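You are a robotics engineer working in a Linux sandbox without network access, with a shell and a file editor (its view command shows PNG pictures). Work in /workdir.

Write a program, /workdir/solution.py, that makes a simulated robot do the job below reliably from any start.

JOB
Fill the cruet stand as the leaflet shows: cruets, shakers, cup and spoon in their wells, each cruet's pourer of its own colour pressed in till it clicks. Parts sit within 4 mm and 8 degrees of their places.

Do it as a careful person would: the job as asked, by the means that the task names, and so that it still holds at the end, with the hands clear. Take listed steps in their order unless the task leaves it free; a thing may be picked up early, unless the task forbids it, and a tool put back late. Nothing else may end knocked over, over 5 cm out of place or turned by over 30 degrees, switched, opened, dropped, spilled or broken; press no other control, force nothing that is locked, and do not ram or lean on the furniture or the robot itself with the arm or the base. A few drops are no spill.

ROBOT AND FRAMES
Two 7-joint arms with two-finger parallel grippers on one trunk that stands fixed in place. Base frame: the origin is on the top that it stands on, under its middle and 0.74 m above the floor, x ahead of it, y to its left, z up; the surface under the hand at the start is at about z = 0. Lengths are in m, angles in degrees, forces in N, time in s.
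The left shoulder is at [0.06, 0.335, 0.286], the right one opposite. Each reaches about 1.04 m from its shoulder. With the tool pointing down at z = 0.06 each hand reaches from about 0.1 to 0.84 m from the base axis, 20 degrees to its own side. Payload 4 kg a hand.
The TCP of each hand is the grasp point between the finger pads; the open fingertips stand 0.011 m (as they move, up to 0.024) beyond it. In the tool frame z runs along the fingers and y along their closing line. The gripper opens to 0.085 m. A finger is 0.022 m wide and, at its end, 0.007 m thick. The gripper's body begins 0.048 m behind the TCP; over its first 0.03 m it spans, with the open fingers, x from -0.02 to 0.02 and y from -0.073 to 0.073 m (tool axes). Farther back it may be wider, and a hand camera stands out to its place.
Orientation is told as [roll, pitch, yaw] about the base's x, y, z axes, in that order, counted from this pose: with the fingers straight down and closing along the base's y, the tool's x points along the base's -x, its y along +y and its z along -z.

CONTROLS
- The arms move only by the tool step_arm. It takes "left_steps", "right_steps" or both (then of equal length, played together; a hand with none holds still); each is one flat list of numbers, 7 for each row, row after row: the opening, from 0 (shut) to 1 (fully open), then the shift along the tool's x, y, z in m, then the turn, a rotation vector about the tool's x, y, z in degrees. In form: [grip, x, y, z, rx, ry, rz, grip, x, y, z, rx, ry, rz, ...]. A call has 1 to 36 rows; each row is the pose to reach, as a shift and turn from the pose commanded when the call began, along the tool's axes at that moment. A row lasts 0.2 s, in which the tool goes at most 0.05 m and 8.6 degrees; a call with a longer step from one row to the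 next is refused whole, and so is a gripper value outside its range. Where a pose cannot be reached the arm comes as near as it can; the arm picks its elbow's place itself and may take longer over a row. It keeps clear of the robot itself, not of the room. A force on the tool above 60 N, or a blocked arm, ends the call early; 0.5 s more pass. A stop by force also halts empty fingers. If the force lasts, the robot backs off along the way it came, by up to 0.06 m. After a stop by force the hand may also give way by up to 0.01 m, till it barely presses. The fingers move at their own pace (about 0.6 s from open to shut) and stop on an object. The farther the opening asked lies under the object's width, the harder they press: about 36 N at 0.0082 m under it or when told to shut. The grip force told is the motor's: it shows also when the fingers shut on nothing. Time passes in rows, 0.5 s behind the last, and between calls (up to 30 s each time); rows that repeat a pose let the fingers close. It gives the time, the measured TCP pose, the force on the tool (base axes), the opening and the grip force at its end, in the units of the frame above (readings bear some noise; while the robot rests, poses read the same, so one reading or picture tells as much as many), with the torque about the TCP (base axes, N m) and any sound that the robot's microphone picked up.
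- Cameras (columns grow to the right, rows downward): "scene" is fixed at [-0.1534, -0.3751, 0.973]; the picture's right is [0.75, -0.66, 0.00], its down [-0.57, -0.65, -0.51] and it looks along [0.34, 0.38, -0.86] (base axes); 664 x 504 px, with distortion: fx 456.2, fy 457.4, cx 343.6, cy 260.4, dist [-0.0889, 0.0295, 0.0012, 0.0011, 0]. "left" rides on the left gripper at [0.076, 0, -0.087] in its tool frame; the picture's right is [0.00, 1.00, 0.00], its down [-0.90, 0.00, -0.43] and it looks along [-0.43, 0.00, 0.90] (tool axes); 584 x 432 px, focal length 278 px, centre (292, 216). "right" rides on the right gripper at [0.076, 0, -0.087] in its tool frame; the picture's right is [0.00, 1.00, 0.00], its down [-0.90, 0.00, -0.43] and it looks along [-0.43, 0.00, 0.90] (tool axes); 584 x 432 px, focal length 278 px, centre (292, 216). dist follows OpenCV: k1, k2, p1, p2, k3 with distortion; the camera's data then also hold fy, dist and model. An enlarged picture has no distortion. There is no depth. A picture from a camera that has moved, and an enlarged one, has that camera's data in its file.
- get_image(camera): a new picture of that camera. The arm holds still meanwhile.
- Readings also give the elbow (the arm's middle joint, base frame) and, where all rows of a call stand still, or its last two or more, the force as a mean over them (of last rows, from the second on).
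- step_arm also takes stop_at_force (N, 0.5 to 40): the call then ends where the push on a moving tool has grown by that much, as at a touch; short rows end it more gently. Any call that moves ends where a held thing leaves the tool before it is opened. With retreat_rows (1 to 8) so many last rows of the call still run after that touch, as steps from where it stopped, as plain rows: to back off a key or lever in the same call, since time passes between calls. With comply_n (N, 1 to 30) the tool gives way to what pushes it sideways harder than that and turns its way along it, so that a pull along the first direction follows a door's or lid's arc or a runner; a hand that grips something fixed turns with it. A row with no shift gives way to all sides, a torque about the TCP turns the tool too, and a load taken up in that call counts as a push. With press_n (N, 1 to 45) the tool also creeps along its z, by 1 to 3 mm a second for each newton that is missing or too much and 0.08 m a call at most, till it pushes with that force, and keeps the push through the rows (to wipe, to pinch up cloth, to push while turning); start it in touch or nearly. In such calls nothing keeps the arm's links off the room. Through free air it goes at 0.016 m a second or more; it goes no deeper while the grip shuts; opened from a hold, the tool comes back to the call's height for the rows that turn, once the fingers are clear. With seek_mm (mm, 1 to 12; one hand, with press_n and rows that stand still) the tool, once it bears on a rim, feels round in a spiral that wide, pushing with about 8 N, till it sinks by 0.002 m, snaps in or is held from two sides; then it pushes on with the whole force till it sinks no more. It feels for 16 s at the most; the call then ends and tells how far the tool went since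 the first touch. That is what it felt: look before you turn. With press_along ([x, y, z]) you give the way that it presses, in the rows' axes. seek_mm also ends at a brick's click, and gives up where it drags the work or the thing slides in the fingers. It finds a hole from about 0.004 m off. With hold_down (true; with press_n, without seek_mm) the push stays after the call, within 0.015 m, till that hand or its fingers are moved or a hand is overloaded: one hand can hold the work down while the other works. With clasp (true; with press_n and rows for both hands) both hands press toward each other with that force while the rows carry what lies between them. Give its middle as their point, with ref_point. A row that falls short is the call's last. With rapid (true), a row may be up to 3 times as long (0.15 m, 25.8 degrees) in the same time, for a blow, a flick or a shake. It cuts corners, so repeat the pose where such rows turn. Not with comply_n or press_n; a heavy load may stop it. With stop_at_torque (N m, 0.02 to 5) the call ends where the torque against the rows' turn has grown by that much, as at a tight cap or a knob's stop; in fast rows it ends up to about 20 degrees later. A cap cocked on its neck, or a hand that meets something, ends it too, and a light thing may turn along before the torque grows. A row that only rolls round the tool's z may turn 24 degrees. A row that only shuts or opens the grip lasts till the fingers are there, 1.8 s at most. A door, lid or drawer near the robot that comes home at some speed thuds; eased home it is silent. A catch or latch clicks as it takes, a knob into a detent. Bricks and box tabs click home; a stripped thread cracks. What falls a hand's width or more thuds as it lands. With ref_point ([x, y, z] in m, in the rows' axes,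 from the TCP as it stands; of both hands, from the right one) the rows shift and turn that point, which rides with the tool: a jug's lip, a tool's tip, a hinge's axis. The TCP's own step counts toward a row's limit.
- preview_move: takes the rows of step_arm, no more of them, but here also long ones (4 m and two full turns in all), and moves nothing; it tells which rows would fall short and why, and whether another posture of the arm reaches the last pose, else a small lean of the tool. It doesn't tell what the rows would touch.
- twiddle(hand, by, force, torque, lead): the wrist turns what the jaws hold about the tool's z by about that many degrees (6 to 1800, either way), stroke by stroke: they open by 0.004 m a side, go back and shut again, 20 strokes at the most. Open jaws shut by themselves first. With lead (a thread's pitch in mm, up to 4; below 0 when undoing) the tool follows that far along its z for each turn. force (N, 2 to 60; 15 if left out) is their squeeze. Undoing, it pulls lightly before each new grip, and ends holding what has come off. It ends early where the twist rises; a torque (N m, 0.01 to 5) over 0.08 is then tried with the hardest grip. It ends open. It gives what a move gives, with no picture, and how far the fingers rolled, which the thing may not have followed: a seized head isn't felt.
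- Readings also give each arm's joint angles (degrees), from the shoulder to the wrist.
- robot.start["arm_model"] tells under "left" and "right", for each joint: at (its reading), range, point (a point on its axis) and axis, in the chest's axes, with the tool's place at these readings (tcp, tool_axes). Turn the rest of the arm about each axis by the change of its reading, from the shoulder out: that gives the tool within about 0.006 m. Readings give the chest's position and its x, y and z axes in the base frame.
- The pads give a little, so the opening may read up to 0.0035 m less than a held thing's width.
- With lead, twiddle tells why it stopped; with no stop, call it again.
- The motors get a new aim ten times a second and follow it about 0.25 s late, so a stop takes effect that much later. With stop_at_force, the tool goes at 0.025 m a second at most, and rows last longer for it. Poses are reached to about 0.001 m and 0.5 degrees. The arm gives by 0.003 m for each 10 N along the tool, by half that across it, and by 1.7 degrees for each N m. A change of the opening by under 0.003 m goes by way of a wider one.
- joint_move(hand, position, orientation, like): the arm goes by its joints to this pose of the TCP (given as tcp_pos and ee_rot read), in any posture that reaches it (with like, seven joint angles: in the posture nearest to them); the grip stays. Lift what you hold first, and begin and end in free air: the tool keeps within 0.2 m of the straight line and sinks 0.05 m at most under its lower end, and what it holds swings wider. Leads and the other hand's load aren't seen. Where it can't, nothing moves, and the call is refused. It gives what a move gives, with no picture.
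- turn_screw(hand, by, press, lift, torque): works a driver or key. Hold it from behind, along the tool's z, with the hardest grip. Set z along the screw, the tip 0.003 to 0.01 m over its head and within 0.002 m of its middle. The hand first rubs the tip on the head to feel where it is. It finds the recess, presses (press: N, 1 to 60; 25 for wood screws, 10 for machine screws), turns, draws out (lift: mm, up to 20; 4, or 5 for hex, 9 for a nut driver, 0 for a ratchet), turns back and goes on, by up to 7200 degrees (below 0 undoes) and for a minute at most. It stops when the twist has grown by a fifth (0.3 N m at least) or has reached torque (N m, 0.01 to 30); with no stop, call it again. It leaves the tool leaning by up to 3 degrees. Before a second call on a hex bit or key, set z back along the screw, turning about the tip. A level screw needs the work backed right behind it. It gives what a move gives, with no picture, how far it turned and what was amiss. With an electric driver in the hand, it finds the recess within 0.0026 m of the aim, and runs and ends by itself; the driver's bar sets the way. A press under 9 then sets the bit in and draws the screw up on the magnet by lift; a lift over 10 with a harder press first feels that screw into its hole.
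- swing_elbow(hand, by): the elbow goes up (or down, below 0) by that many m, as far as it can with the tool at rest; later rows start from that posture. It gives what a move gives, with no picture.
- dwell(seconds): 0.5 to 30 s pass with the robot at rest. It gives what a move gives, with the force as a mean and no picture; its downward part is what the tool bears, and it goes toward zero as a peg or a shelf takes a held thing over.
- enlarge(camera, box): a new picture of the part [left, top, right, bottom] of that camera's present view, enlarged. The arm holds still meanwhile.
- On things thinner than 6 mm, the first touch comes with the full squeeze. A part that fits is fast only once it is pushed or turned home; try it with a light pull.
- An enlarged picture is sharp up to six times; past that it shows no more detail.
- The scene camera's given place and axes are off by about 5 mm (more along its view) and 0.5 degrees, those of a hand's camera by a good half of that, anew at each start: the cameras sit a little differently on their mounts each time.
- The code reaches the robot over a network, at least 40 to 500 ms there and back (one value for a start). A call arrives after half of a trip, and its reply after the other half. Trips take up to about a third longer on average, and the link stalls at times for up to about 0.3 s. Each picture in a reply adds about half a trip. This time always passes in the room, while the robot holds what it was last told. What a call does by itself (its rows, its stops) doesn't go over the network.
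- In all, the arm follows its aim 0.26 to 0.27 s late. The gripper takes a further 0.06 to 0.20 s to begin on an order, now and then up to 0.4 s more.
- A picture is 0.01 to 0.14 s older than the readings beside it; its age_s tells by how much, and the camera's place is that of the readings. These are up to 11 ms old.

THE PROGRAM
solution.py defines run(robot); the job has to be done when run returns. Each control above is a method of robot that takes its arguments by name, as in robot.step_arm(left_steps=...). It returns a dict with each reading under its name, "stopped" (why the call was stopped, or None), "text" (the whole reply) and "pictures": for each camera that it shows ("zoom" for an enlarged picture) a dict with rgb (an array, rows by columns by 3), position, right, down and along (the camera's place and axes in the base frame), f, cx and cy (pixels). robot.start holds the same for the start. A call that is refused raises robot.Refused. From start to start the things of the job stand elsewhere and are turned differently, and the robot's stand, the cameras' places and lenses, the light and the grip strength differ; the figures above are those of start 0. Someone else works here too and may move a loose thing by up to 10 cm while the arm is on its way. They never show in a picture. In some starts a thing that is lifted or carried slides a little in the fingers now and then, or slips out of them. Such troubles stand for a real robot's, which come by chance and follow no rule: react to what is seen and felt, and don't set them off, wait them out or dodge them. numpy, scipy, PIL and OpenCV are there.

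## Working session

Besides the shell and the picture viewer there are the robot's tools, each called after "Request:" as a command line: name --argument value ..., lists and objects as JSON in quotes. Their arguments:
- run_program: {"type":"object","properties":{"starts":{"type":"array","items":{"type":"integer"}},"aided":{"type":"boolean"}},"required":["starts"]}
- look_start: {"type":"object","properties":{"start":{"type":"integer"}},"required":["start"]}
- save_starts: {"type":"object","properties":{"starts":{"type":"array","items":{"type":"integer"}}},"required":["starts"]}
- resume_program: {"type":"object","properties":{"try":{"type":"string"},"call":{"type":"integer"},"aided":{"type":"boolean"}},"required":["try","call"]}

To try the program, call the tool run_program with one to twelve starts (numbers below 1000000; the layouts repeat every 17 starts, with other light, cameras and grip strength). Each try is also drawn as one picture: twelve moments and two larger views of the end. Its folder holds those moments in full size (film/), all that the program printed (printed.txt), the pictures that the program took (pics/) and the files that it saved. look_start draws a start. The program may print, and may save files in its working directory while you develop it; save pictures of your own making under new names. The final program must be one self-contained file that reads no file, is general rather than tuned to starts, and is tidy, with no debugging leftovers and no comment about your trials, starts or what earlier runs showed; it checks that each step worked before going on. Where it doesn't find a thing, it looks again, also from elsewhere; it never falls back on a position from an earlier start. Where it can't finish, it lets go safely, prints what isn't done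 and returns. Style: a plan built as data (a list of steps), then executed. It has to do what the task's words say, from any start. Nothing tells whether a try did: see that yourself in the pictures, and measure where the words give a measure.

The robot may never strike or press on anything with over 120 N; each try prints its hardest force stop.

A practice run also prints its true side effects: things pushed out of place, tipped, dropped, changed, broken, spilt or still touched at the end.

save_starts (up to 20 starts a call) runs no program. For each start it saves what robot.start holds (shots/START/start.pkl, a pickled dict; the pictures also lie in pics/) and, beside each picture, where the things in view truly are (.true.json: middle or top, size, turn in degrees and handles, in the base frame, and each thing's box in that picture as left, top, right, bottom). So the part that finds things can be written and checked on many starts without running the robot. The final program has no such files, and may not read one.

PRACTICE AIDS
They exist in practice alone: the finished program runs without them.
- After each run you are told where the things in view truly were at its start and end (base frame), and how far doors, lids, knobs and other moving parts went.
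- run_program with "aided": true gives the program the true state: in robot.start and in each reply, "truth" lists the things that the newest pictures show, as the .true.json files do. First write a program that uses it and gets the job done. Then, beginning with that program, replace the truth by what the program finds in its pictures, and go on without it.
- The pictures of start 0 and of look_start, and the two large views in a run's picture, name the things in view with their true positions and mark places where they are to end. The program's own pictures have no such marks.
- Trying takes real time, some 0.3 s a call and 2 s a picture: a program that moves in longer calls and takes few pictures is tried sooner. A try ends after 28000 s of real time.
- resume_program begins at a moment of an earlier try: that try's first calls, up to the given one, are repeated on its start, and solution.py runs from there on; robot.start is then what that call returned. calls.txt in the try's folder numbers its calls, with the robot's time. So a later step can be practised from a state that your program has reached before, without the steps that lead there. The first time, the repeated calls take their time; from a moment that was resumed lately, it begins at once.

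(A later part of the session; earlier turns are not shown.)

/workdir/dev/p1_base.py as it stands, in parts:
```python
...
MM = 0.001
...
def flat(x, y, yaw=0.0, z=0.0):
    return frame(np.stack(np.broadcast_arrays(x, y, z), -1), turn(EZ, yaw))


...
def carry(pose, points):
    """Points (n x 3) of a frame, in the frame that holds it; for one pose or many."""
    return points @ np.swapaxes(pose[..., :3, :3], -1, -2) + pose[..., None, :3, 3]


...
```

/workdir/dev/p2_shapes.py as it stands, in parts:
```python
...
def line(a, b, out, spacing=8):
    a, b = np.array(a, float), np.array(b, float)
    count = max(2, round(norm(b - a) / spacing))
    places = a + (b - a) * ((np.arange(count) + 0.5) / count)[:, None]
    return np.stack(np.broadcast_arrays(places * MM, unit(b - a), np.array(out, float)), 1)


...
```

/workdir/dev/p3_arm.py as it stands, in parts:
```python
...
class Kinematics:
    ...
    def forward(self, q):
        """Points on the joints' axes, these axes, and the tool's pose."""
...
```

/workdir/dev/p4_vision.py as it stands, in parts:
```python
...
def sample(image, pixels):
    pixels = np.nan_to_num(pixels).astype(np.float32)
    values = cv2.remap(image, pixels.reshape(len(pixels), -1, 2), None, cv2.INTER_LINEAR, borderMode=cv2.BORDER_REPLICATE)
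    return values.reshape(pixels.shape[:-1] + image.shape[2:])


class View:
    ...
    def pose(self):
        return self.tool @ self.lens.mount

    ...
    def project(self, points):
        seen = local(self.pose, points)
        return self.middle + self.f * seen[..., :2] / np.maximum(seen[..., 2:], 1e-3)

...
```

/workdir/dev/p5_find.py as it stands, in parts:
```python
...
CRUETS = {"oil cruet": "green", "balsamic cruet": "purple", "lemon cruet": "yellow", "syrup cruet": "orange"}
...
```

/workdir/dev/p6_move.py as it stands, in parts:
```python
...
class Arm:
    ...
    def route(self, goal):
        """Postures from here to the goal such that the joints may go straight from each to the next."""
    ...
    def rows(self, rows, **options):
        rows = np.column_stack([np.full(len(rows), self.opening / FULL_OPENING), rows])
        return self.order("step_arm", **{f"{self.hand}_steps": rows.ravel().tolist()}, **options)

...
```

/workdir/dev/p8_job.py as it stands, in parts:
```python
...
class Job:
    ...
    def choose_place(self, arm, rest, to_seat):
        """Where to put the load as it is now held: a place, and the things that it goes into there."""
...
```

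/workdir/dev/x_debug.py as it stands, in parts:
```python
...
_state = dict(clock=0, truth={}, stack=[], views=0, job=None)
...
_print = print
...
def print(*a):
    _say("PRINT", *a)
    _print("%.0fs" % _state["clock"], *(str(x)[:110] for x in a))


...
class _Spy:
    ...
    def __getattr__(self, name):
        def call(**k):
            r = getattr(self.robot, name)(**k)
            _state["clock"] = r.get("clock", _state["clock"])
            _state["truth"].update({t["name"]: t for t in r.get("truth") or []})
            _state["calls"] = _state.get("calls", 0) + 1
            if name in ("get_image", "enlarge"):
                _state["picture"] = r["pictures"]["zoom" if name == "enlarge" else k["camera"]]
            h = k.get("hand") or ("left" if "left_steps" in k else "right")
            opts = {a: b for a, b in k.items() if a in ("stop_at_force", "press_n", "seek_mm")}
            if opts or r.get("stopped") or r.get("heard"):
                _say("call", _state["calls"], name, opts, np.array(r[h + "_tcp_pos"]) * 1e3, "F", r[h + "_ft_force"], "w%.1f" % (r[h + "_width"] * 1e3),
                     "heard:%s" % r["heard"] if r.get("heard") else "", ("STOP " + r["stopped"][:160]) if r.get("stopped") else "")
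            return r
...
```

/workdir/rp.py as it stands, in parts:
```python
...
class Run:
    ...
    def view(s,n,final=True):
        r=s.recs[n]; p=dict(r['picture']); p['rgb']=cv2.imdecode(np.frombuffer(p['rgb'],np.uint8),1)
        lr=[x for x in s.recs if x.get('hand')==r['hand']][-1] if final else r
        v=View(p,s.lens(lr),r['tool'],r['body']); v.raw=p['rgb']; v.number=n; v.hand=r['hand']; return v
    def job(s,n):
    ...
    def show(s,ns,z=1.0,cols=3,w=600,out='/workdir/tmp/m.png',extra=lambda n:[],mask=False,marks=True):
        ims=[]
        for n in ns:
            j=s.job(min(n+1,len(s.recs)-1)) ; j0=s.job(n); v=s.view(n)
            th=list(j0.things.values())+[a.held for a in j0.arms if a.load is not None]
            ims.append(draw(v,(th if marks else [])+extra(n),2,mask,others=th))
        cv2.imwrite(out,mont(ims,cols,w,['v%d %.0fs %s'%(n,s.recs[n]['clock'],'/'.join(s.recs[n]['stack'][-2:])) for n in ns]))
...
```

```bash
cd /workdir; python - <<'EOF'
p='/workdir/dev/x_debug.py'; s=open(p).read()
s=s.replace("""    _print("%.0fs" % _state["clock"], *(str(x)[:110] for x in a))""","""    seen = _state.setdefault("printed", set())
    if str(a[0]) not in seen and (len(seen) < 7 or str(a[0]).startswith(("Not", "The"))):
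        _print("%.0fs" % _state["clock"], *(str(x)[:110] for x in a))
    seen.add(str(a[0]))""")
s=s.replace('''("STOP " + r["stopped"][:160]) if r.get("stopped") else ""''','''("STOP " + ("touch" if "changed by as much" in r["stopped"] else r["stopped"][:160])) if r.get("stopped") else ""''')
open(p,'w').write(s)
EOF
sed -n '9,140p' runs/016_start0/log.txt | sed 's/STOP.*changed by as much.*/TOUCH/' | cut -c1-190
```

```text
 121.1  find_furniture [v0,v1,v2,v3,v4,v5,v6,v7,v8,v9,v10,v11,v12,v13] [0.48,drying board@[ 372. -237.   18.] err[0.4 1.1 0. ] tilt 0/0 yaw -91/-90.0]
 121.1  find_furniture [v0,v1,v2,v3,v4,v5,v6,v7,v8,v9,v10,v11,v12,v13] [0.41,bamboo board@[359. 360.   6.] err[-0.1 -0.7 -0. ] tilt 0/0 yaw 90/-90.0]
 121.1  find_furniture [v0,v1,v2,v3,v4,v5,v6,v7,v8,v9,v10,v11,v12,v13] [0.41,leaflet@[620.  41. 132.] err[-0.2 -0.7 -0.5] tilt 0/0 yaw -92/-92.0]
 121.1  > search [oil cruet,balsamic cruet,lemon cruet,syrup cruet,green pourer,purple pourer,yellow pourer,orange pourer,salt shaker,pepper shaker,cup,spoon] [v0,v1,v2,v3,v4,v5,v6,v7,v8,v9,
 121.1   find_part [v0,v1,v2,v3,v4,v5,v6,v7,v8,v9,v10,v11,v12,v13] [0.50,oil cruet@[456. 240.  71.] err[-0.5  0.4  0. ] tilt 0/0 yaw -180/36.0]
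 121.1   find_part [v0,v1,v2,v3,v4,v5,v6,v7,v8,v9,v10,v11,v12,v13] [0.54,balsamic cruet@[390. 539.  59.] err[-0.3  1.1  0. ] tilt 0/0 yaw 0/90.0]
 121.1   find_part [v0,v1,v2,v3,v4,v5,v6,v7,v8,v9,v10,v11,v12,v13] [0.52,lemon cruet@[199. 432.  59.] err[-0.7  0.   0. ] tilt 0/0 yaw 30/11.0]
 121.1   find_part [v0,v1,v2,v3,v4,v5,v6,v7,v8,v9,v10,v11,v12,v13] [0.57,syrup cruet@[261. 269.  71.] err[-0.7 -0.1  0. ] tilt 0/0 yaw 0/-105.0]
 121.1   find_part [v0,v1,v2,v3,v4,v5,v6,v7,v8,v9,v10,v11,v12,v13] [0.40,green pourer@[ 204. -346.   29.] err[-0.7  0.5  0. ] tilt 0/0 yaw 90/59.0]
 121.1   find_part [v0,v1,v2,v3,v4,v5,v6,v7,v8,v9,v10,v11,v12,v13] [0.44,purple pourer@[ 487. -341.   41.] err[-1.1 -0.2  0. ] tilt 0/0 yaw 120/-26.0]
 121.1   find_part [v0,v1,v2,v3,v4,v5,v6,v7,v8,v9,v10,v11,v12,v13] [0.37,yellow pourer@[ 200. -262.   29.] err[-0.4  0.2  0. ] tilt 0/0 yaw 0/152.0]
 121.1   find_part [v0,v1,v2,v3,v4,v5,v6,v7,v8,v9,v10,v11,v12,v13] [0.52,orange pourer@[ 442. -252.   41.] err[-0.5 -0.2  0. ] tilt 0/0 yaw 121/15.0]
 121.1   find_part [v0,v1,v2,v3,v4,v5,v6,v7,v8,v9,v10,v11,v12,v13] [0.38,salt shaker@[305. 336.  46.] err[-0.7  0.6 -0.5] tilt 0/0 yaw 1/127.0]
 121.1   find_part [v0,v1,v2,v3,v4,v5,v6,v7,v8,v9,v10,v11,v12,v13] [0.51,pepper shaker@[180. 207.  34.] err[-0.9  0.9 -0.5] tilt 0/0 yaw 31/-59.0]
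 121.1   find_part [v0,v1,v2,v3,v4,v5,v6,v7,v8,v9,v10,v11,v12,v13] [0.50,cup@[ 193. -181.   28.] err[-0.2 -0.2  0. ] tilt 0/0 yaw -30/-32.0]
 121.1   find_part [v0,v1,v2,v3,v4,v5,v6,v7,v8,v9,v10,v11,v12,v13] [0.52,spoon@[ 289. -118.   25.] err[ 0.5 -1.1  0.5] tilt 16/93 yaw 104/104.0]
 121.1  < search  = None 
        oil cruet@[456. 240.  71.] err[-0.5  0.4  0. ] tilt 0/0 yaw -180/36.0
        balsamic cruet@[390. 539.  59.] err[-0.3  1.1  0. ] tilt 0/0 yaw 0/90.0
        lemon cruet@[199. 432.  59.] err[-0.7  0.   0. ] tilt 0/0 yaw 30/11.0
        syrup cruet@[261. 269.  71.] err[-0.7 -0.1  0. ] tilt 0/0 yaw 0/-105.0
        green pourer@[ 204. -346.   29.] err[-0.7  0.5  0. ] tilt 0/0 yaw 90/59.0
        purple pourer@[ 487. -341.   41.] err[-1.1 -0.2  0. ] tilt 0/0 yaw 120/-26.0
        yellow pourer@[ 200. -262.   29.] err[-0.4  0.2  0. ] tilt 0/0 yaw 0/152.0
        orange pourer@[ 442. -252.   41.] err[-0.5 -0.2  0. ] tilt 0/0 yaw 121/15.0
        salt shaker@[305. 336.  46.] err[-0.7  0.6 -0.5] tilt 0/0 yaw 1/127.0
        pepper shaker@[180. 207.  34.] err[-0.9  0.9 -0.5] tilt 0/0 yaw 31/-59.0
        cup@[ 193. -181.   28.] err[-0.2 -0.2  0. ] tilt 0/0 yaw -30/-32.0
        spoon@[ 289. -118.   25.] err[ 0.5 -1.1  0.5] tilt 16/93 yaw 104/104.0 cpu14
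 121.1 > make_room [oil cruet,balsamic cruet,lemon cruet,syrup cruet,green pourer,purple pourer,yellow pourer,orange pourer,salt shaker,pepper shaker,cup,spoon]
 121.1  < way oil cruet@[456. 240.  71.] err[-0.5  0.4  0. ] tilt 0/0 yaw -180/36.0 = Pick(left c2.1 slant0 w26 z127 restNone)  cpu0
 121.1  < way syrup cruet@[261. 269.  71.] err[-0.7 -0.1  0. ] tilt 0/0 yaw 0/-105.0 = Pick(right c3.1 slant0 w26 z127 restNone)  cpu0
 121.1  < way pepper shaker@[180. 207.  34.] err[-0.9  0.9 -0.5] tilt 0/0 yaw 31/-59.0 = Pick(right c3.0 slant0 w35 z65 restNone)  cpu1
 121.1  < way spoon@[ 289. -118.   25.] err[ 0.5 -1.1  0.5] tilt 16/93 yaw 104/104.0 = Pick(right c9.6 slant90 w45 z111 rest[ 400. -265.   13.])  cpu1
 121.1 > seat .
 121.1  > bring oil cruet True
 121.1   > look oil cruet
 158.3    polish [v14,v15,v16,v17] [0.45,oil cruet@[457. 240.  71.] err[0.1 0.3 0. ] tilt 0/0 yaw -180/36.0]
 158.3    < refresh [v14,v16] = None  cpu0
 158.3    labelled [v14,v15,v16,v17] [oil cruet@[457. 240.  71.] err[0.1 0.3 0. ] tilt 0/0 yaw 35/36.0,0.14]
 158.3   < look  = [v14,v15,v16,v17]  cpu0
 158.3   < way oil cruet@[457. 240.  71.] err[0.1 0.3 0. ] tilt 0/0 yaw 35/36.0 = Pick(left c2.6 slant0 w26 z127 restNone)  cpu0
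 158.3   > take oil cruet@[457. 240.  71.] err[0.1 0.3 0. ] tilt 0/0 yaw 35/36.0 Pick(left c2.6 slant0 w26 z127 restNone) [v14,v15,v16,v17]
 165.1    support oil cruet@[457. 241.  71.] err[-0.3  0.5  0.4] tilt 0/0 yaw 35/36.0 [v18] 0.42
 165.1    support oil cruet@[457. 241.  71.] err[-0.3  0.5  0.4] tilt 0/0 yaw 35/36.0 [v14,v15,v16,v17] 0.45
 172.7    call 91 step_arm {'stop_at_force': 5} [457.6 240.8 138.3] F [-0.6, 0.4, 0.0] w38.6  
 178.1    call 94 step_arm {'stop_at_force': 15} [456.4 240.3 183.5] F [0.5, 0.7, -1.4] w26.3  
 178.1     load v19 best 0.43 moved [-0.1  0.1  1.2] 0.9deg w26.3 oil cruet@[455. 240. 117.] err[0.4 0.4 1.1] tilt 2/1 yaw 35/36.0
 178.1    < measure_load left = None  cpu0
 178.1   > put left None
 178.1    < choose_place left = [Place(c2.0 [369. 167.  14.] yaw-93),[stand]]  cpu0
 187.3  PRINT joint_move was refused: it found no way there; nothing moved
 187.3  > free_hands
 187.3   > put left None
 187.3    < choose_place left = [Place(c2.2 [ 380. -160.   12.] yaw135),[]]  cpu0
 197.0     load v20 best 0.39 moved [ 0.   0.1 -0. ] 0.1deg w26.3 oil cruet@[ 380. -160.  116.] err[-0.9  0.7  1. ] tilt 0/1 yaw 135/136.0
 197.0    < measure_load left = None  cpu0
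 197.0    > lower left P[ 380. -160.   12.] 0
 203.3     call 107 step_arm {'stop_at_force': 5} [ 380.1 -160.7  138.4] F [0.0, 0.5, 0.1] w26.3  TOUCH
 203.3    < lower  = True  cpu0
 203.3    > let_go left
 208.1   < put  = False  cpu0
 210.8   call 111 step_arm {'stop_at_force': 15} [ 379.8 -160.3  228.2] F [-0.1, 0.3, 0.2] w35.8  
 210.8  > bring oil cruet False
 210.8   > look oil cruet
 238.7    polish [v21,v22,v23,v24] [0.45,oil cruet@[ 379. -160.   71.] err[-0.   0.2  0. ] tilt 0/0 yaw 135/135.0]
 238.7    < refresh [v21,v23] = None  cpu0
 238.7    labelled [v21,v22,v23,v24] [oil cruet@[ 379. -160.   71.] err[-0.   0.2  0. ] tilt 0/0 yaw 136/135.0,0.34]
 238.7   < look  = [v21,v22,v23,v24]  cpu1
 238.7   < way oil cruet@[ 379. -160.   71.] err[-0.   0.2  0. ] tilt 0/0 yaw 136/135.0 = Pick(right c2.0 slant0 w26 z127 restNone)  cpu0
 238.7   > take oil cruet@[ 379. -160.   71.] err[-0.   0.2  0. ] tilt 0/0 yaw 136/135.0 Pick(right c2.0 slant0 w26 z127 restNone) [v21,v22,v23,v24]
 246.6    support oil cruet@[ 379. -160.   71.] err[ 0.1  0.4 -0.4] tilt 0/0 yaw 136/135.0 [v25] 0.48
 246.6    support oil cruet@[ 379. -160.   71.] err[ 0.1  0.4 -0.4] tilt 0/0 yaw 136/135.0 [v21,v22,v23,v24] 0.47
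 254.2    call 135 step_arm {'stop_at_force': 5} [ 379.3 -159.3  138.4] F [-0.3, 0.5, 0.4] w37.7  
 259.4    call 138 step_arm {'stop_at_force': 15} [ 379.8 -159.1  183.2] F [-0.1, -0.1, -0.7] w26.9  
 259.4     load v26 best 0.46 moved [1.1 0.2 1.2] 0.5deg w26.9 oil cruet@[ 380. -159.  117.] err[ 0.4 -0.2  1.8] tilt 1/0 yaw 135/135.0
 259.4    < measure_load right = None  cpu0
 259.4   > put right None
 259.4    < choose_place right = [Place(c2.0 [369. 167.  14.] yaw-93),[stand]]  cpu0
 270.7     support stand@[322.  69.  19.] err[-0.2 -0.5  0. ] tilt 0/0 yaw -93/-93.0 [v27] 0.53
 270.7    < check_stand [v27] = True  cpu0
 270.7     load v28 best 0.42 moved [-0.1  0.1  0.3] 0.1deg w26.9 oil cruet@[368. 167. 118.] err[-0.7  1.3  1.4] tilt 0/1 yaw -93/-93.0
 270.7    < measure_load right = None  cpu0
 270.7    > lower right P[369. 167.  14.] 0.02
 279.5     call 151 step_arm {'stop_at_force': 5} [370.  165.9 140.8] F [0.3, 0.7, -0.2] w26.3  TOUCH
 279.5    < lower  = True  cpu0
 279.5    > let_go right
 284.4   < put  = True  cpu0
 284.4    support oil cruet@[369. 167.  72.] err[-0.2 -0.3 -1.2] tilt 1/0 yaw -92/-93.0 [v29] 0.41
 284.4   < sitting oil cruet = oil cruet@[369. 167.  72.] err[-0.2 -0.3 -1.2] tilt 1/0 yaw -92/-93.0  cpu0
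 284.4  < bring  = True  cpu1
 284.4  > bring balsamic cruet True
 284.4   > look balsamic cruet
 301.3    polish [v30,v31,v32,v33] [0.46,balsamic cruet@[390. 538.  59.] err[ 0.2 -0.   0. ] tilt 0/0 yaw 0/90.0]
 301.3    < refresh [v30,v32] = None  cpu0
 301.3    labelled [v30,v31,v32,v33] [balsamic cruet@[390. 538.  59.] err[ 0.2 -0.   0. ] tilt 0/0 yaw 24/90.0,-0.00]
 301.3   < look  = [v30,v31,v32,v33]  cpu0
 301.3   < way balsamic cruet@[390. 538.  59.] err[ 0.2 -0.   0. ] tilt 0/0 yaw 24/90.0 = Pick(left c1.3 slant0 w26 z127 restNone)  cpu0
 301.3   > take balsamic cruet@[390. 538.  59.] err[ 0.2 -0.   0. ] tilt 0/0 yaw 24/90.0 Pick(left c1.3 slant0 w26 z127 restNone) [v30,v31,v32,v33]
 308.5    support balsamic cruet@[390. 538.  59.] err[0.3 0.  0.3] tilt 0/0 yaw 24/90.0 [v34] 0.42
 308.5    support balsamic cruet@[390. 538.  59.] err[0.3 0.  0.3] tilt 0/0 yaw 24/90.0 [v30,v31,v32,v33] 0.46
 316.0    call 176 step_arm {'stop_at_force': 5} [390.3 538.1 126.8] F [0.0, -0.4, -0.4] w39.0  
 321.4    call 179 step_arm {'stop_at_force': 15} [391.4 538.1 171.8] F [-0.5, 0.2, -1.3] w26.5  
 321.4     load v35 best 0.43 moved [-0.1 -0.6 -1.9] 0.8deg w26.5 balsamic cruet@[391. 537. 102.] err[-0.  -0.7 -1.6] tilt 1/1 yaw 24/91.0
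 321.4    < measure_load left = None  cpu0
 321.4   > put left None
 321.4    < choose_place left = [Place(c0.8 [365. 100.  14.] yaw-93),[stand]]  cpu0
 329.3     support stand@[322.  69.  19.] err[-0.4 -0.3  0. ] tilt 0/0 yaw -93/-93.0 [v36] 0.50
 329.3    < check_stand [v36] = True  cpu0
 329.3     load v37 best 0.45 moved [-0.1 -1.5  2.2] 0.9deg w26.5 balsamic cruet@[365.  99. 120.] err[-0.7 -0.5  1.4] tilt 1/0 yaw -93/-26.0
 329.3    < measure_load left = None  cpu0
 329.3    > lower left P[365. 100.  14.] 0.02
 338.1     call 190 step_arm {'stop_at_force': 5} [364.7 101.7 141.6] F [-0.7, -1.2, 0.5] w26.5  TOUCH
 338.1    < lower  = True  cpu0
 338.1    > let_go left
 342.9   < put  = True  cpu0
 342.9    support balsamic cruet@[365.  99.  75.] err[ 0.9 -0.5  2. ] tilt 1/0 yaw -93/-27.0 [v38] 0.37
 342.9   < sitting balsamic cruet = balsamic cruet@[365.  99.  75.] err[ 0.9 -0.5  2. ] tilt 1/0 yaw -93/-27.0  cpu0
 342.9  < bring  = True  cpu1
 342.9  > bring lemon cruet True
 342.9   > look lemon cruet
 358.2    polish [v39,v40,v41,v42] [0.43,lemon cruet@[200. 432.  59.] err[0.2 0.  0. ] tilt 0/0 yaw 30/11.0]
 358.2    < refresh [v39,v41] = None  cpu0
 358.2    labelled [v39,v40,v41,v42] [lemon cruet@[200. 432.  59.] err[0.2 0.  0. ] tilt 0/0 yaw 46/11.0,0.33]
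 358.2   < look  = [v39,v40,v41,v42]  cpu0
 358.2   < way lemon cruet@[200. 432.  59.] err[0.2 0.  0. ] tilt 0/0 yaw 46/11.0 = Pick(left c5.3 slant15 w26 z126 restNone)  cpu1
 358.2   > take lemon cruet@[200. 432.  59.] err[0.2 0.  0. ] tilt 0/0 yaw 46/11.0 Pick(left c5.3 slant15 w26 z126 restNone) [v39,v40,v41,v42]
 367.3    support lemon cruet@[200. 432.  59.] err[ 0.2  0.  -0.2] tilt 0/0 yaw 46/11.0 [v43] 0.38
 367.3    support lemon cruet@[200. 432.  59.] err[ 0.2  0.  -0.2] tilt 0/0 yaw 46/11.0 [v39,v40,v41,v42] 0.46
 374.6    call 215 step_arm {'stop_at_force': 5} [203.4 435.5 126.4] F [-0.3, -1.2, -0.3] w38.9  
 380.0    call 218 step_arm {'stop_at_force': 15} [203.2 433.8 170.3] F [0.2, 0.4, -2.1] w26.5  
 380.0     load v44 best 0.38 moved [1.  1.2 0.6] 3.3deg w26.5 lemon cruet@[202. 432. 104.] err[1.9 2.  0.8] tilt 3/1 yaw 46/11.0
```

```bash
cd /workdir && sed -n '141,175p' runs/016_start0/log.txt | cut -c1-190; sed -n '92,104p' runs/016_start0/calls.txt | cut -c1-200; grep -c refused runs/016_start5/log.txt; grep -n "PRINT\|> bring\|read_labels\|way " runs/016_start5/log.txt | cut -c1-180 | head -60
```

```text
 380.0    < measure_load left = None  cpu0
 380.0   > put left None
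 380.0    < choose_place left = [Place(c2.8 [362.  33.  14.] yaw-93),[stand]]  cpu0
 389.5  PRINT joint_move was refused: it found no way there; nothing moved
 389.5  > free_hands
 389.5   > put left None
 389.5    < choose_place left = [Place(c2.6 [400. 280.  12.] yaw-165),[]]  cpu0
 389.5   PRINT joint_move was refused: it found no way there; nothing moved
 407.3   call 223 step_arm {'stop_at_force': 5} [454.8 175.8 601.8] F [-0.1, 0.9, -1.3] w26.3  
 407.3   > let_go left
 408.4    call 224 step_arm {} [454.8 175.7 601.6] F [-0.3, 0.7, -0.1] w34.8 heard:thud, thud 
 410.5  > bring lemon cruet False
 410.5   > look lemon cruet
 410.5  PRINT no place to look at the lemon cruet from
 410.5  > free_hands
 410.5  > bring lemon cruet False
 410.5   > look lemon cruet
 410.5  PRINT no place to look at the lemon cruet from
 410.5  > free_hands
 410.5  > bring lemon cruet False
 410.5   > look lemon cruet
 410.5  PRINT no place to look at the lemon cruet from
 410.5  > free_hands
 410.5  > bring lemon cruet False
 410.5   > look lemon cruet
 410.5  PRINT no place to look at the lemon cruet from
 410.5  > free_hands
 410.5  > bring lemon cruet False
 410.5   > look lemon cruet
 410.5  PRINT no place to look at the lemon cruet from
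 410.5  > free_hands
 410.5  > bring lemon cruet False
 410.5   > look lemon cruet
 410.5  PRINT no place to look at the lemon cruet from
 410.5  > free_hands
92 173.8 s step_arm
93 174.9 s dwell
94 178.1 s step_arm
95 178.2 s enlarge
96 180.8 s joint_move
97 183.9 s joint_move
98 187.3 s joint_move
99 190.2 s joint_move
100 193.1 s joint_move
101 195.8 s joint_move
102 197.0 s dwell
103 197.2 s enlarge
104 198.8 s step_arm
0
39: 115.1  < way green pourer@[467. -99.  41.] err[0.1 0.1 0. ] tilt 0/0 yaw -150/100.0 = Pick(right c1.9 slant0 w27 z39 restNone)  cpu0
40: 115.1  < way orange pourer@[452. -27.  29.] err[0.2 0.  0. ] tilt 0/0 yaw -150/24.0 = Pick(left c2.1 slant0 w27 z39 restNone)  cpu1
41: 115.1  < way cup@[ 368. -134.   40.] err[ 0.5 -0.6  0. ] tilt 0/0 yaw 30/174.0 = Pick(right c2.1 slant0 w58 z57 restNone)  cpu1
43: 115.1  > bring oil cruet True
49: 150.0   < way oil cruet@[195. 394.  59.] err[ 0.2 -0.4  0. ] tilt 0/0 yaw -72/-83.0 = Pick(left c5.2 slant15 w26 z126 restNone)  cpu0
71: 192.1  > bring balsamic cruet True
77: 199.7   < way balsamic cruet@[352. 318.  71.] err[ 0.3 -0.1  0. ] tilt 0/0 yaw 158/159.0 = Pick(left c2.0 slant0 w26 z127 restNone)  cpu0
99: 239.4  > bring lemon cruet True
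105: 248.7   < way lemon cruet@[462. 389.  71.] err[0.  0.2 0. ] tilt 0/0 yaw -169/-171.0 = Pick(left c1.8 slant0 w26 z127 restNone)  cpu0
127: 288.1  > bring syrup cruet False
133: 300.2   < way syrup cruet@[324. 533.  59.] err[ 0.2 -0.3  0. ] tilt 0/0 yaw -132/-133.0 = Pick(left c1.7 slant0 w26 z127 restNone)  cpu0
156: 340.9  > read_labels [oil cruet,balsamic cruet,lemon cruet,syrup cruet]
171: 356.5  < read_labels  = None {'oil': np.float64(-4.0), 'bal': np.float64(0.9), 'lem': np.float64(-2.8), 'syr': np.float64(-8.9)} cpu0
173: 356.5   > bring oil cruet True
179: 364.1    < way oil cruet@[360. -19.  73.] err[ 0.6  0.1 -0.2] tilt 0/0 yaw 170/169.0 = Pick(right c1.9 slant0 w26 z127 restNone)  cpu0
201: 418.0   > bring syrup cruet False
207: 424.3    < way syrup cruet@[158. -20.  73.] err[-0.3 -0.2  0.2] tilt 0/0 yaw -180/180.0 = Pick(right c1.4 slant0 w26 z127 restNone)  cpu0
229: 457.2  > read_labels [oil cruet,balsamic cruet,lemon cruet,syrup cruet]
244: 468.7  < read_labels  = None {'oil': np.float64(3.8), 'bal': np.float64(0.9), 'lem': np.float64(-2.9), 'syr': np.float64(-3.5)} cpu0
246: 468.7   > bring oil cruet False
252: 477.9    < way oil cruet@[359. -19.  73.] err[-0.6 -0.5  0. ] tilt 1/0 yaw 179/179.0 = Pick(right c1.2 slant0 w26 z127 restNone)  cpu0
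274: 512.2  > read_labels [oil cruet,balsamic cruet,lemon cruet,syrup cruet]
289: 522.9  < read_labels  = None {'oil': np.float64(5.4), 'bal': np.float64(1.9), 'lem': np.float64(-2.9), 'syr': np.float64(-7.5)} cpu0
291: 522.9   > bring oil cruet True
297: 529.8    < way oil cruet@[359. -20.  73.] err[0.5 0.2 0.3] tilt 0/0 yaw -179/-179.0 = Pick(right c0.8 slant0 w26 z127 restNone)  cpu0
319: 564.2   > bring syrup cruet False
325: 570.7    < way syrup cruet@[158. -21.  73.] err[-0.1  0.5 -0.3] tilt 0/0 yaw 180/179.0 = Pick(left c1.7 slant0 w26 z127 restNone)  cpu0
347: 619.6  > read_labels [oil cruet,balsamic cruet,lemon cruet,syrup cruet]
362: 633.2  < read_labels  = None {'oil': np.float64(5.4), 'bal': np.float64(0.9), 'lem': np.float64(-1.9), 'syr': np.float64(-7.9)} cpu0
364: 633.2   > bring oil cruet True
370: 640.9    < way oil cruet@[360. -19.  73.] err[-0.1  0.4 -0.2] tilt 1/0 yaw -178/-179.0 = Pick(right c1.9 slant0 w26 z127 restNone)  cpu0
392: 694.2   > bring syrup cruet False
398: 700.3    < way syrup cruet@[158. -20.  73.] err[ 0.  -0.2 -0. ] tilt 0/0 yaw -180/-179.0 = Pick(left c1.8 slant0 w26 z127 restNone)  cpu0
421: 745.2  > bring green pourer True
426: 754.0   < way green pourer@[467. -99.  41.] err[-0.2 -0.2  0. ] tilt 0/0 yaw -150/100.0 = Pick(right c1.9 slant0 w27 z39 restNone)  cpu0
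448: 800.2  > bring purple pourer True
453: 809.2   < way purple pourer@[ 332. -313.   41.] err[-0.1  0.1  0. ] tilt 0/0 yaw 121/-160.0 = Pick(right c1.4 slant15 w27 z38 restNone)  cpu1
480: 861.9  > bring yellow pourer True
485: 870.5   < way yellow pourer@[ 480. -156.   41.] err[ 0.1 -0.   0. ] tilt 0/0 yaw 150/-123.0 = Pick(right c1.1 slant0 w27 z39 restNone)  cpu1
507: 907.3  > bring orange pourer False
512: 916.3   < way orange pourer@[452. -27.  29.] err[-0.4  0.3  0. ] tilt 0/0 yaw -150/24.0 = Pick(right c1.6 slant0 w27 z39 restNone)  cpu0
535: 956.2  > bring salt shaker True
540: 971.4   < way salt shaker@[467. 184.  34.] err[-0.  -0.3 -0.5] tilt 0/0 yaw -150/45.0 = Pick(left c2.1 slant15 w35 z64 restNone)  cpu1
562:1014.7  > bring pepper shaker False
567:1026.4   < way pepper shaker@[453. 533.  16.] err[-0.4  0.9 -0.5] tilt 91/90 yaw 2/2.0 = Pick(left c8.7 slant45 w35 z62 restNone)  cpu0
592:1088.5  > bring cup False
597:1099.6   < way cup@[ 368. -133.   40.] err[-0.2  0.5  0. ] tilt 0/0 yaw 30/174.0 = Pick(right c2.1 slant0 w58 z57 restNone)  cpu1
620:1149.2  > bring spoon False
625:1160.6   < way spoon@[ 461. -284.   15.] err[-0.9 -0.9 -0.6] tilt 8/81 yaw -6/-6.0 = Pick(right c8.2 slant30 w45 z124 restNone)  cpu1
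653:1244.0  PRINT the spoon slipped out of the fingers
656:1246.6  > bring spoon False
665:1265.5   < way spoon@[245. 117.  41.] err[-0.3 -0.   2.7] tilt 153/118 yaw -176/-178.0 = None  cpu2
667:1265.5  PRINT no way to take the spoon
669:1265.5  > bring spoon False
674:1275.6   < way spoon@[245. 117.  40.] err[-0.1  0.2  1.8] tilt 153/118 yaw -176/-178.0 = None  cpu2
676:1275.6  PRINT no way to take the spoon
678:1275.6  > bring spoon False
683:1284.2   < way spoon@[245. 117.  40.] err[0.1 0.2 1.7] tilt 153/118 yaw -177/-178.0 = None  cpu2
685:1284.2  PRINT no way to take the spoon
687:1284.2  > bring spoon False
```

```bash
cd /workdir && python - <<'EOF'
from rp import *
R=Run('016_start0')
for n in (19,44):
    j=R.job(n); a=j.arms[0]; pl,m=j.choose_place(a,None,True)
    way=a.route(pl.posture); print(n,'start',a.posture,'goal',pl.posture)
    for q in [q for x, b in zip(way, way[1:]) for q in np.linspace(x, b, int(np.abs(b - x).max() / 45) + 2)[1:]]: 
        t=a.kinematics.forward(q)[2]; print('   ',q,t[:3,3]*1e3,t[:3,2])
R=Run('016_start5')
ns=[r['number'] for r in R.recs[:-1] if 'read_labels' in r['stack']]; print(ns)
R.show([ns[1],ns[3],ns[-3],ns[-1]],cols=2,w=900,marks=False)
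EOF
sed -n '626,656p' runs/016_start5/log.txt | cut -c1-190
```

```text
19 start [-129.2  -33.6 -117.8  102.7  147.4  -64.9  137.3] goal [ -6.38  19.94 -43.55 113.52  17.11  53.    16.97]
    [-126.07  -23.9  -111.41   78.9   158.    -92.49  126.99] [456.56 240.32 365.87] [-0.01  0.   -1.  ]
    [-104.22  -24.08 -104.31   78.55  127.22  -54.61  108.07] [592.2   -4.86 486.23] [ 0.61 -0.44 -0.66]
    [-82.37 -24.27 -97.21  78.2   96.44 -16.73  89.15] [ 575.16 -122.75  701.64] [ 0.84 -0.55 -0.02]
    [-60.52 -24.46 -90.12  77.86  65.65  21.15  70.23] [508.44 -70.81 779.24] [ 0.96 -0.22  0.18]
    [-37.72  -7.76 -69.98  83.59  36.25  53.04  48.95] [531.27 149.83 602.35] [ 0.87  0.09 -0.48]
    [-14.92   8.93 -49.85  89.32   6.84  84.93  27.68] [368.5  166.94 365.63] [ 0. -0. -1.]
    [ -6.38  19.94 -43.55 113.52  17.11  53.    16.97] [368.5  166.94 185.56] [ 0. -0. -1.]
44 start [ 66.4 -26.1  92.1 134.1  20.2  59.6 129.2] goal [ 86.02  45.12  65.46  89.48 151.29 -80.34  60.49]
    [ 30.98 -19.95  52.71 107.2    6.1   96.82 137.21] [202.78 434.   360.53] [-0.13 -0.22 -0.97]
    [ 45.7  -19.99  44.08 105.64  37.59  55.37 128.33] [458.84 500.46 442.88] [ 0.58  0.3  -0.76]
    [ 60.41 -20.03  35.46 104.07  69.08  13.93 119.45] [573.93 234.97 669.33] [ 0.97 -0.25 -0.09]
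    [ 75.13 -20.07  26.83 102.51 100.57 -27.52 110.56] [302.92 -71.36 734.75] [ 0.23 -0.97  0.07]
    [ 79.64   7.97  48.31  84.81 129.7  -66.68  83.74] [ 343.21 -133.69  496.66] [-0.   -0.75 -0.66]
    [  84.14   36.01   69.79   67.11  158.83 -105.83   56.92] [362.71  29.45 360.34] [-0.05  0.25 -0.97]
    [ 86.02  45.12  65.46  89.48 151.29 -80.34  60.49] [362.71  29.45 185.06] [-0.05  0.25 -0.97]
[50, 51, 52, 53, 72, 73, 74, 75, 85, 86, 87, 88, 107, 108, 109, 110]
1160.6   > take spoon@[ 461. -284.   15.] err[-0.9 -0.9 -0.6] tilt 8/81 yaw -6/-6.0 Pick(right c8.2 slant30 w45 z124 restNone) [v199,v200,v201,v202]
1174.2    support spoon@[ 461. -284.   16.] err[-0.8 -1.1 -0.3] tilt 8/81 yaw -6/-6.0 [v203] 0.56
1174.2    support spoon@[ 461. -284.   16.] err[-0.8 -1.1 -0.3] tilt 8/81 yaw -6/-6.0 [v199,v200,v201,v202] 0.59
1181.0    call 849 step_arm {'stop_at_force': 5} [ 467.5 -228.3   38.6] F [0.0, 0.6, 0.5] w56.7  
1186.5    call 852 step_arm {'stop_at_force': 15} [ 466.7 -228.9   83.1] F [0.5, -0.4, -0.3] w45.0  
1186.5     load v204 best 0.58 moved [-0.  -0.6 -2.3] 0.9deg w45.0 spoon@[ 461. -286.   58.] err[-0.3 -1.5 -2. ] tilt 7/81 yaw -6/-6.0
1186.5    < measure_load right = None  cpu0
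1186.5   > put right None
1186.5    < choose_place right = [Place(c3.2 [285.  54.  14.] yaw180),[stand]]  cpu0
1201.5     support stand@[259.  24.  19.] err[-0. -0.  0.] tilt 0/0 yaw 180/180.0 [v205] 0.36
1201.5    < check_stand [v205] = True  cpu0
1201.5     load v206 best 0.42 moved [0.  0.6 0.3] 0.3deg w45.0 spoon@[285.  48. 125.] err[ 0.4 -1.3 -1.4] tilt 90/2 yaw 180/178.0
1201.5    < measure_load right = None  cpu0
1201.5    > lower right P[285.  54.  14.] 0.02
1204.7     call 864 step_arm {'stop_at_force': 5} [285.3  64.1 162.9] F [-0.8, -0.4, 0.1] w45.0  STOP stopped in row 6 (right hand): the force on the tool changed by as much as was asked; th
1221.9     call 865 step_arm {'press_n': 8, 'seek_mm': 5} [283.7  69.9 158.8] F [-1.5, 1.3, 7.6] w44.7  
1223.2     call 866 step_arm {'stop_at_force': 5} [285.3  69.3 158.4] F [-0.3, 0.6, 0.1] w44.7  STOP stopped in row 4 (right hand): the force on the tool changed by as much as was asked; the
1223.2    < lower  = False  cpu0
1225.4    call 867 step_arm {'stop_at_force': 15} [285.4  68.  184.3] F [0.0, 0.6, 0.7] w44.7  
1225.4    < choose_place right = [Place(c1.2 [285.  54.  14.] yaw180),[stand]]  cpu0
1229.1     support stand@[259.  24.  19.] err[ 0.5 -0.   0. ] tilt 0/0 yaw 180/180.0 [v207] 0.35
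1229.1    < check_stand [v207] = True  cpu0
1229.1     load v208 best 0.42 moved [-0.5 -2.5  3.6] 0.8deg w44.7 spoon@[285.  44. 128.] err[ 0.8 -1.8 -2.2] tilt 91/5 yaw 179/174.0
1229.1    < measure_load right = None  cpu0
1229.1    > lower right P[286.  54.  14.] 0.02
1234.7     call 877 step_arm {'stop_at_force': 5} [286.7  67.2 158.8] F [0.5, 0.7, 0.4] w44.7  STOP stopped in row 6 (right hand): the force on the tool changed by as much as was asked; the 
1244.0     call 878 step_arm {'press_n': 8, 'seek_mm': 5} [289.7  66.7 150.2] F [-0.5, 1.1, 0.5] w0.0  STOP stopped in row 3 (right hand): the held thing left the tool; the commanded pose is
1244.0  PRINT the spoon slipped out of the fingers
1244.0  > free_hands
1246.6   call 879 step_arm {'stop_at_force': 15} [289.3  66.9 190.3] F [0.0, -1.1, 0.3] w0.0  
1246.6  > bring spoon False
```

View /workdir/tmp/m.png

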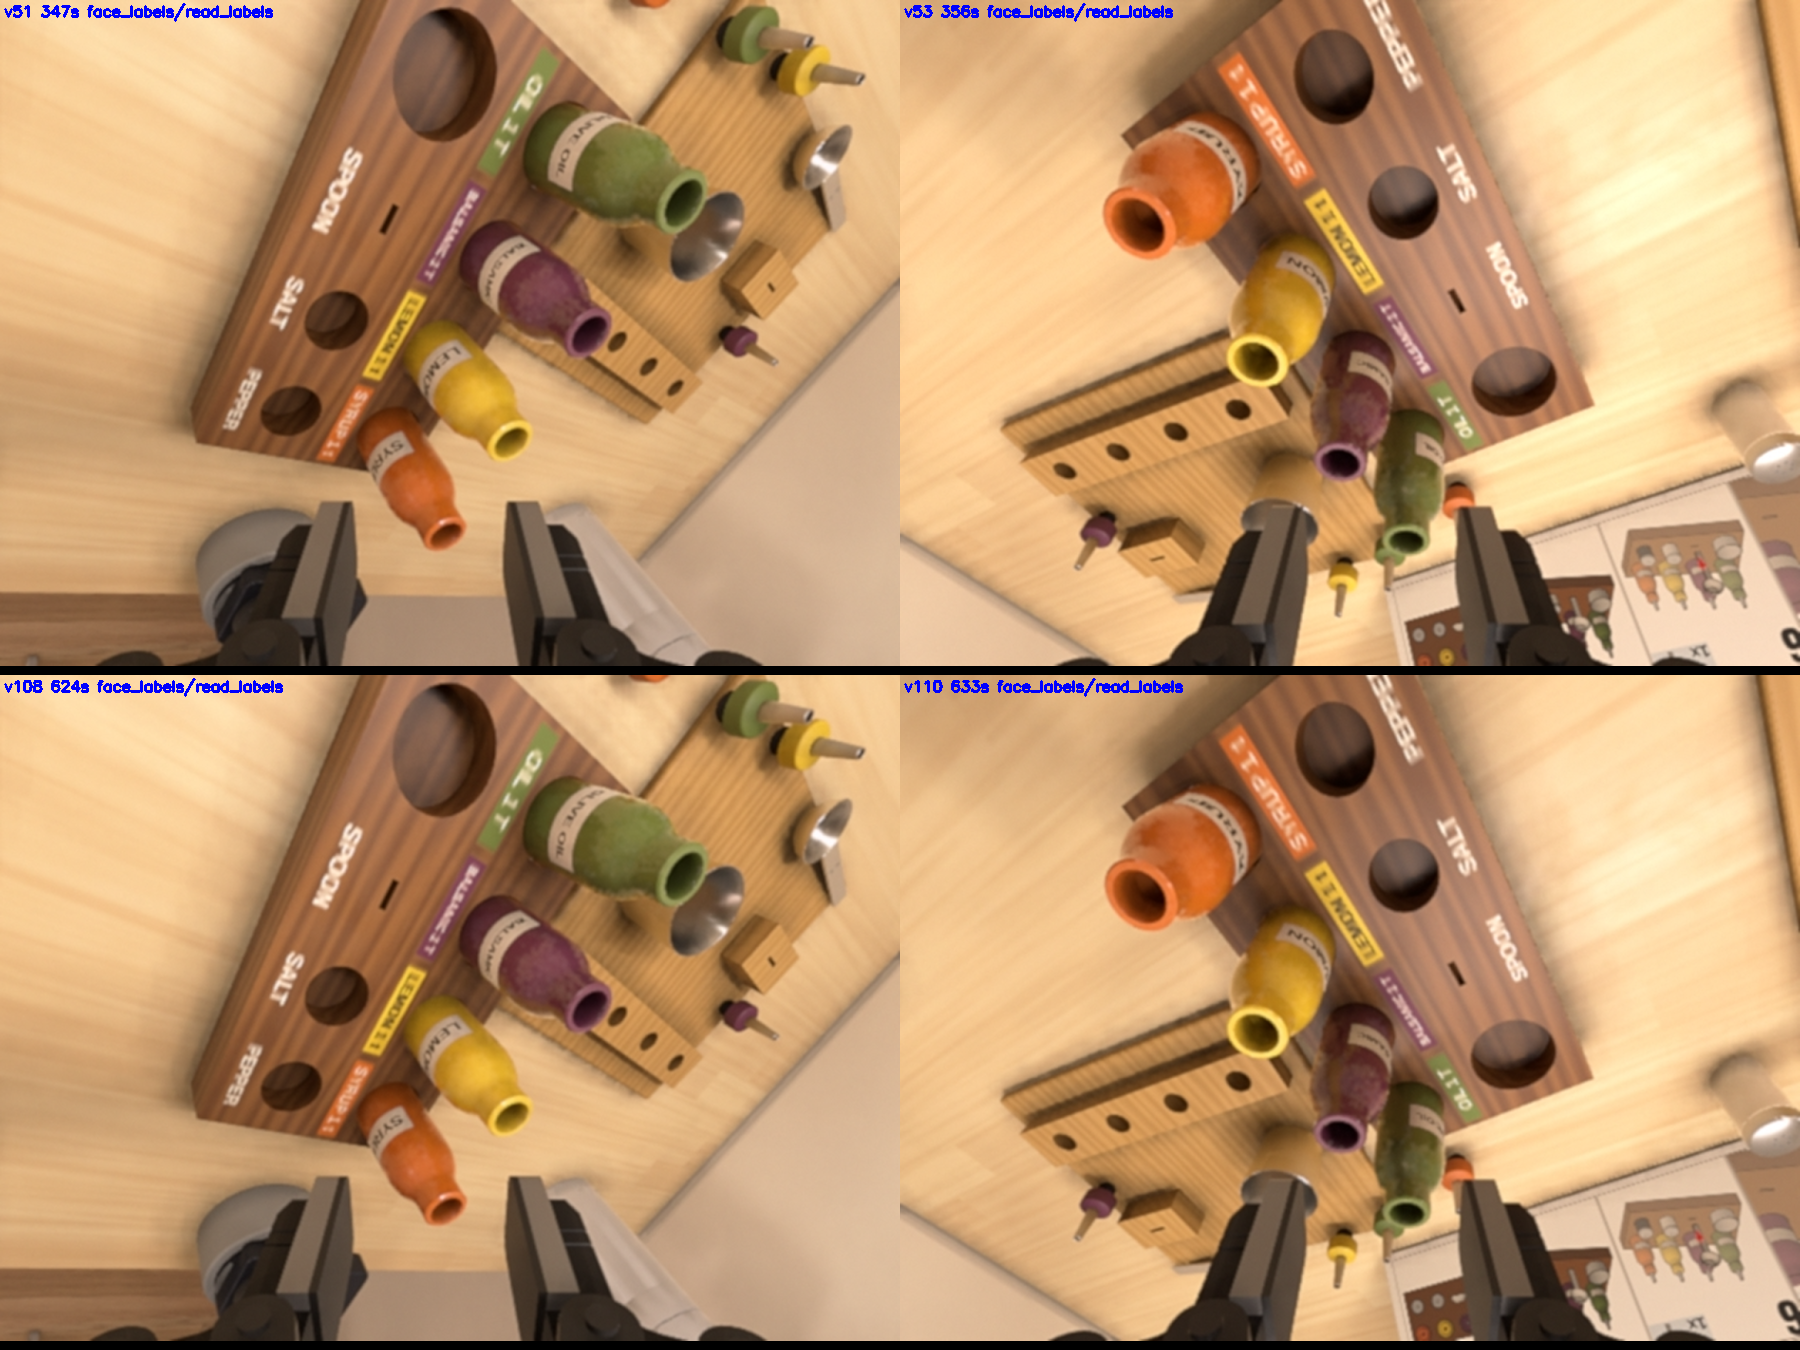

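```bash
cd /workdir
python - <<'EOF'
from rp import *
R=Run('016_start5')
R.show([203,204,206,208],cols=2,w=800)
a=cv2.imread('tmp/m.png')
V=[R.view(n) for n in (51,53)]; j=R.job(54); rows=[]
for name in CRUETS:
    t=R.recs[54]['truth'][name]; pose=flat(*j.things[name].pose[:2,3],t['yaw'],0.014); row=[]
    for v in V:
        A,Z=np.meshgrid(np.radians(np.arange(-90,90,0.25)-90),np.arange(80,36,-0.4))
        P=carry(pose,np.stack([22.2*np.cos(A),22.2*np.sin(A),Z],-1).reshape(-1,3)*MM).reshape(*A.shape,3)
        im=sample(v.raw.astype(np.float32),v.project(P))[...,::-1].astype(np.uint8).copy()
        for d in (-60,-50,50,60): cv2.line(im,((90+d)*4,0),((90+d)*4,15),(255,0,0),1)
        row.append(im)
    rows.append(np.hstack(row))
b=np.vstack(rows); b=np.pad(b,((0,0),(0,a.shape[1]-b.shape[1]),(0,0)))
cv2.imwrite('tmp/m.png',np.vstack([a,b]))
EOF
```

```text
(no output)
```

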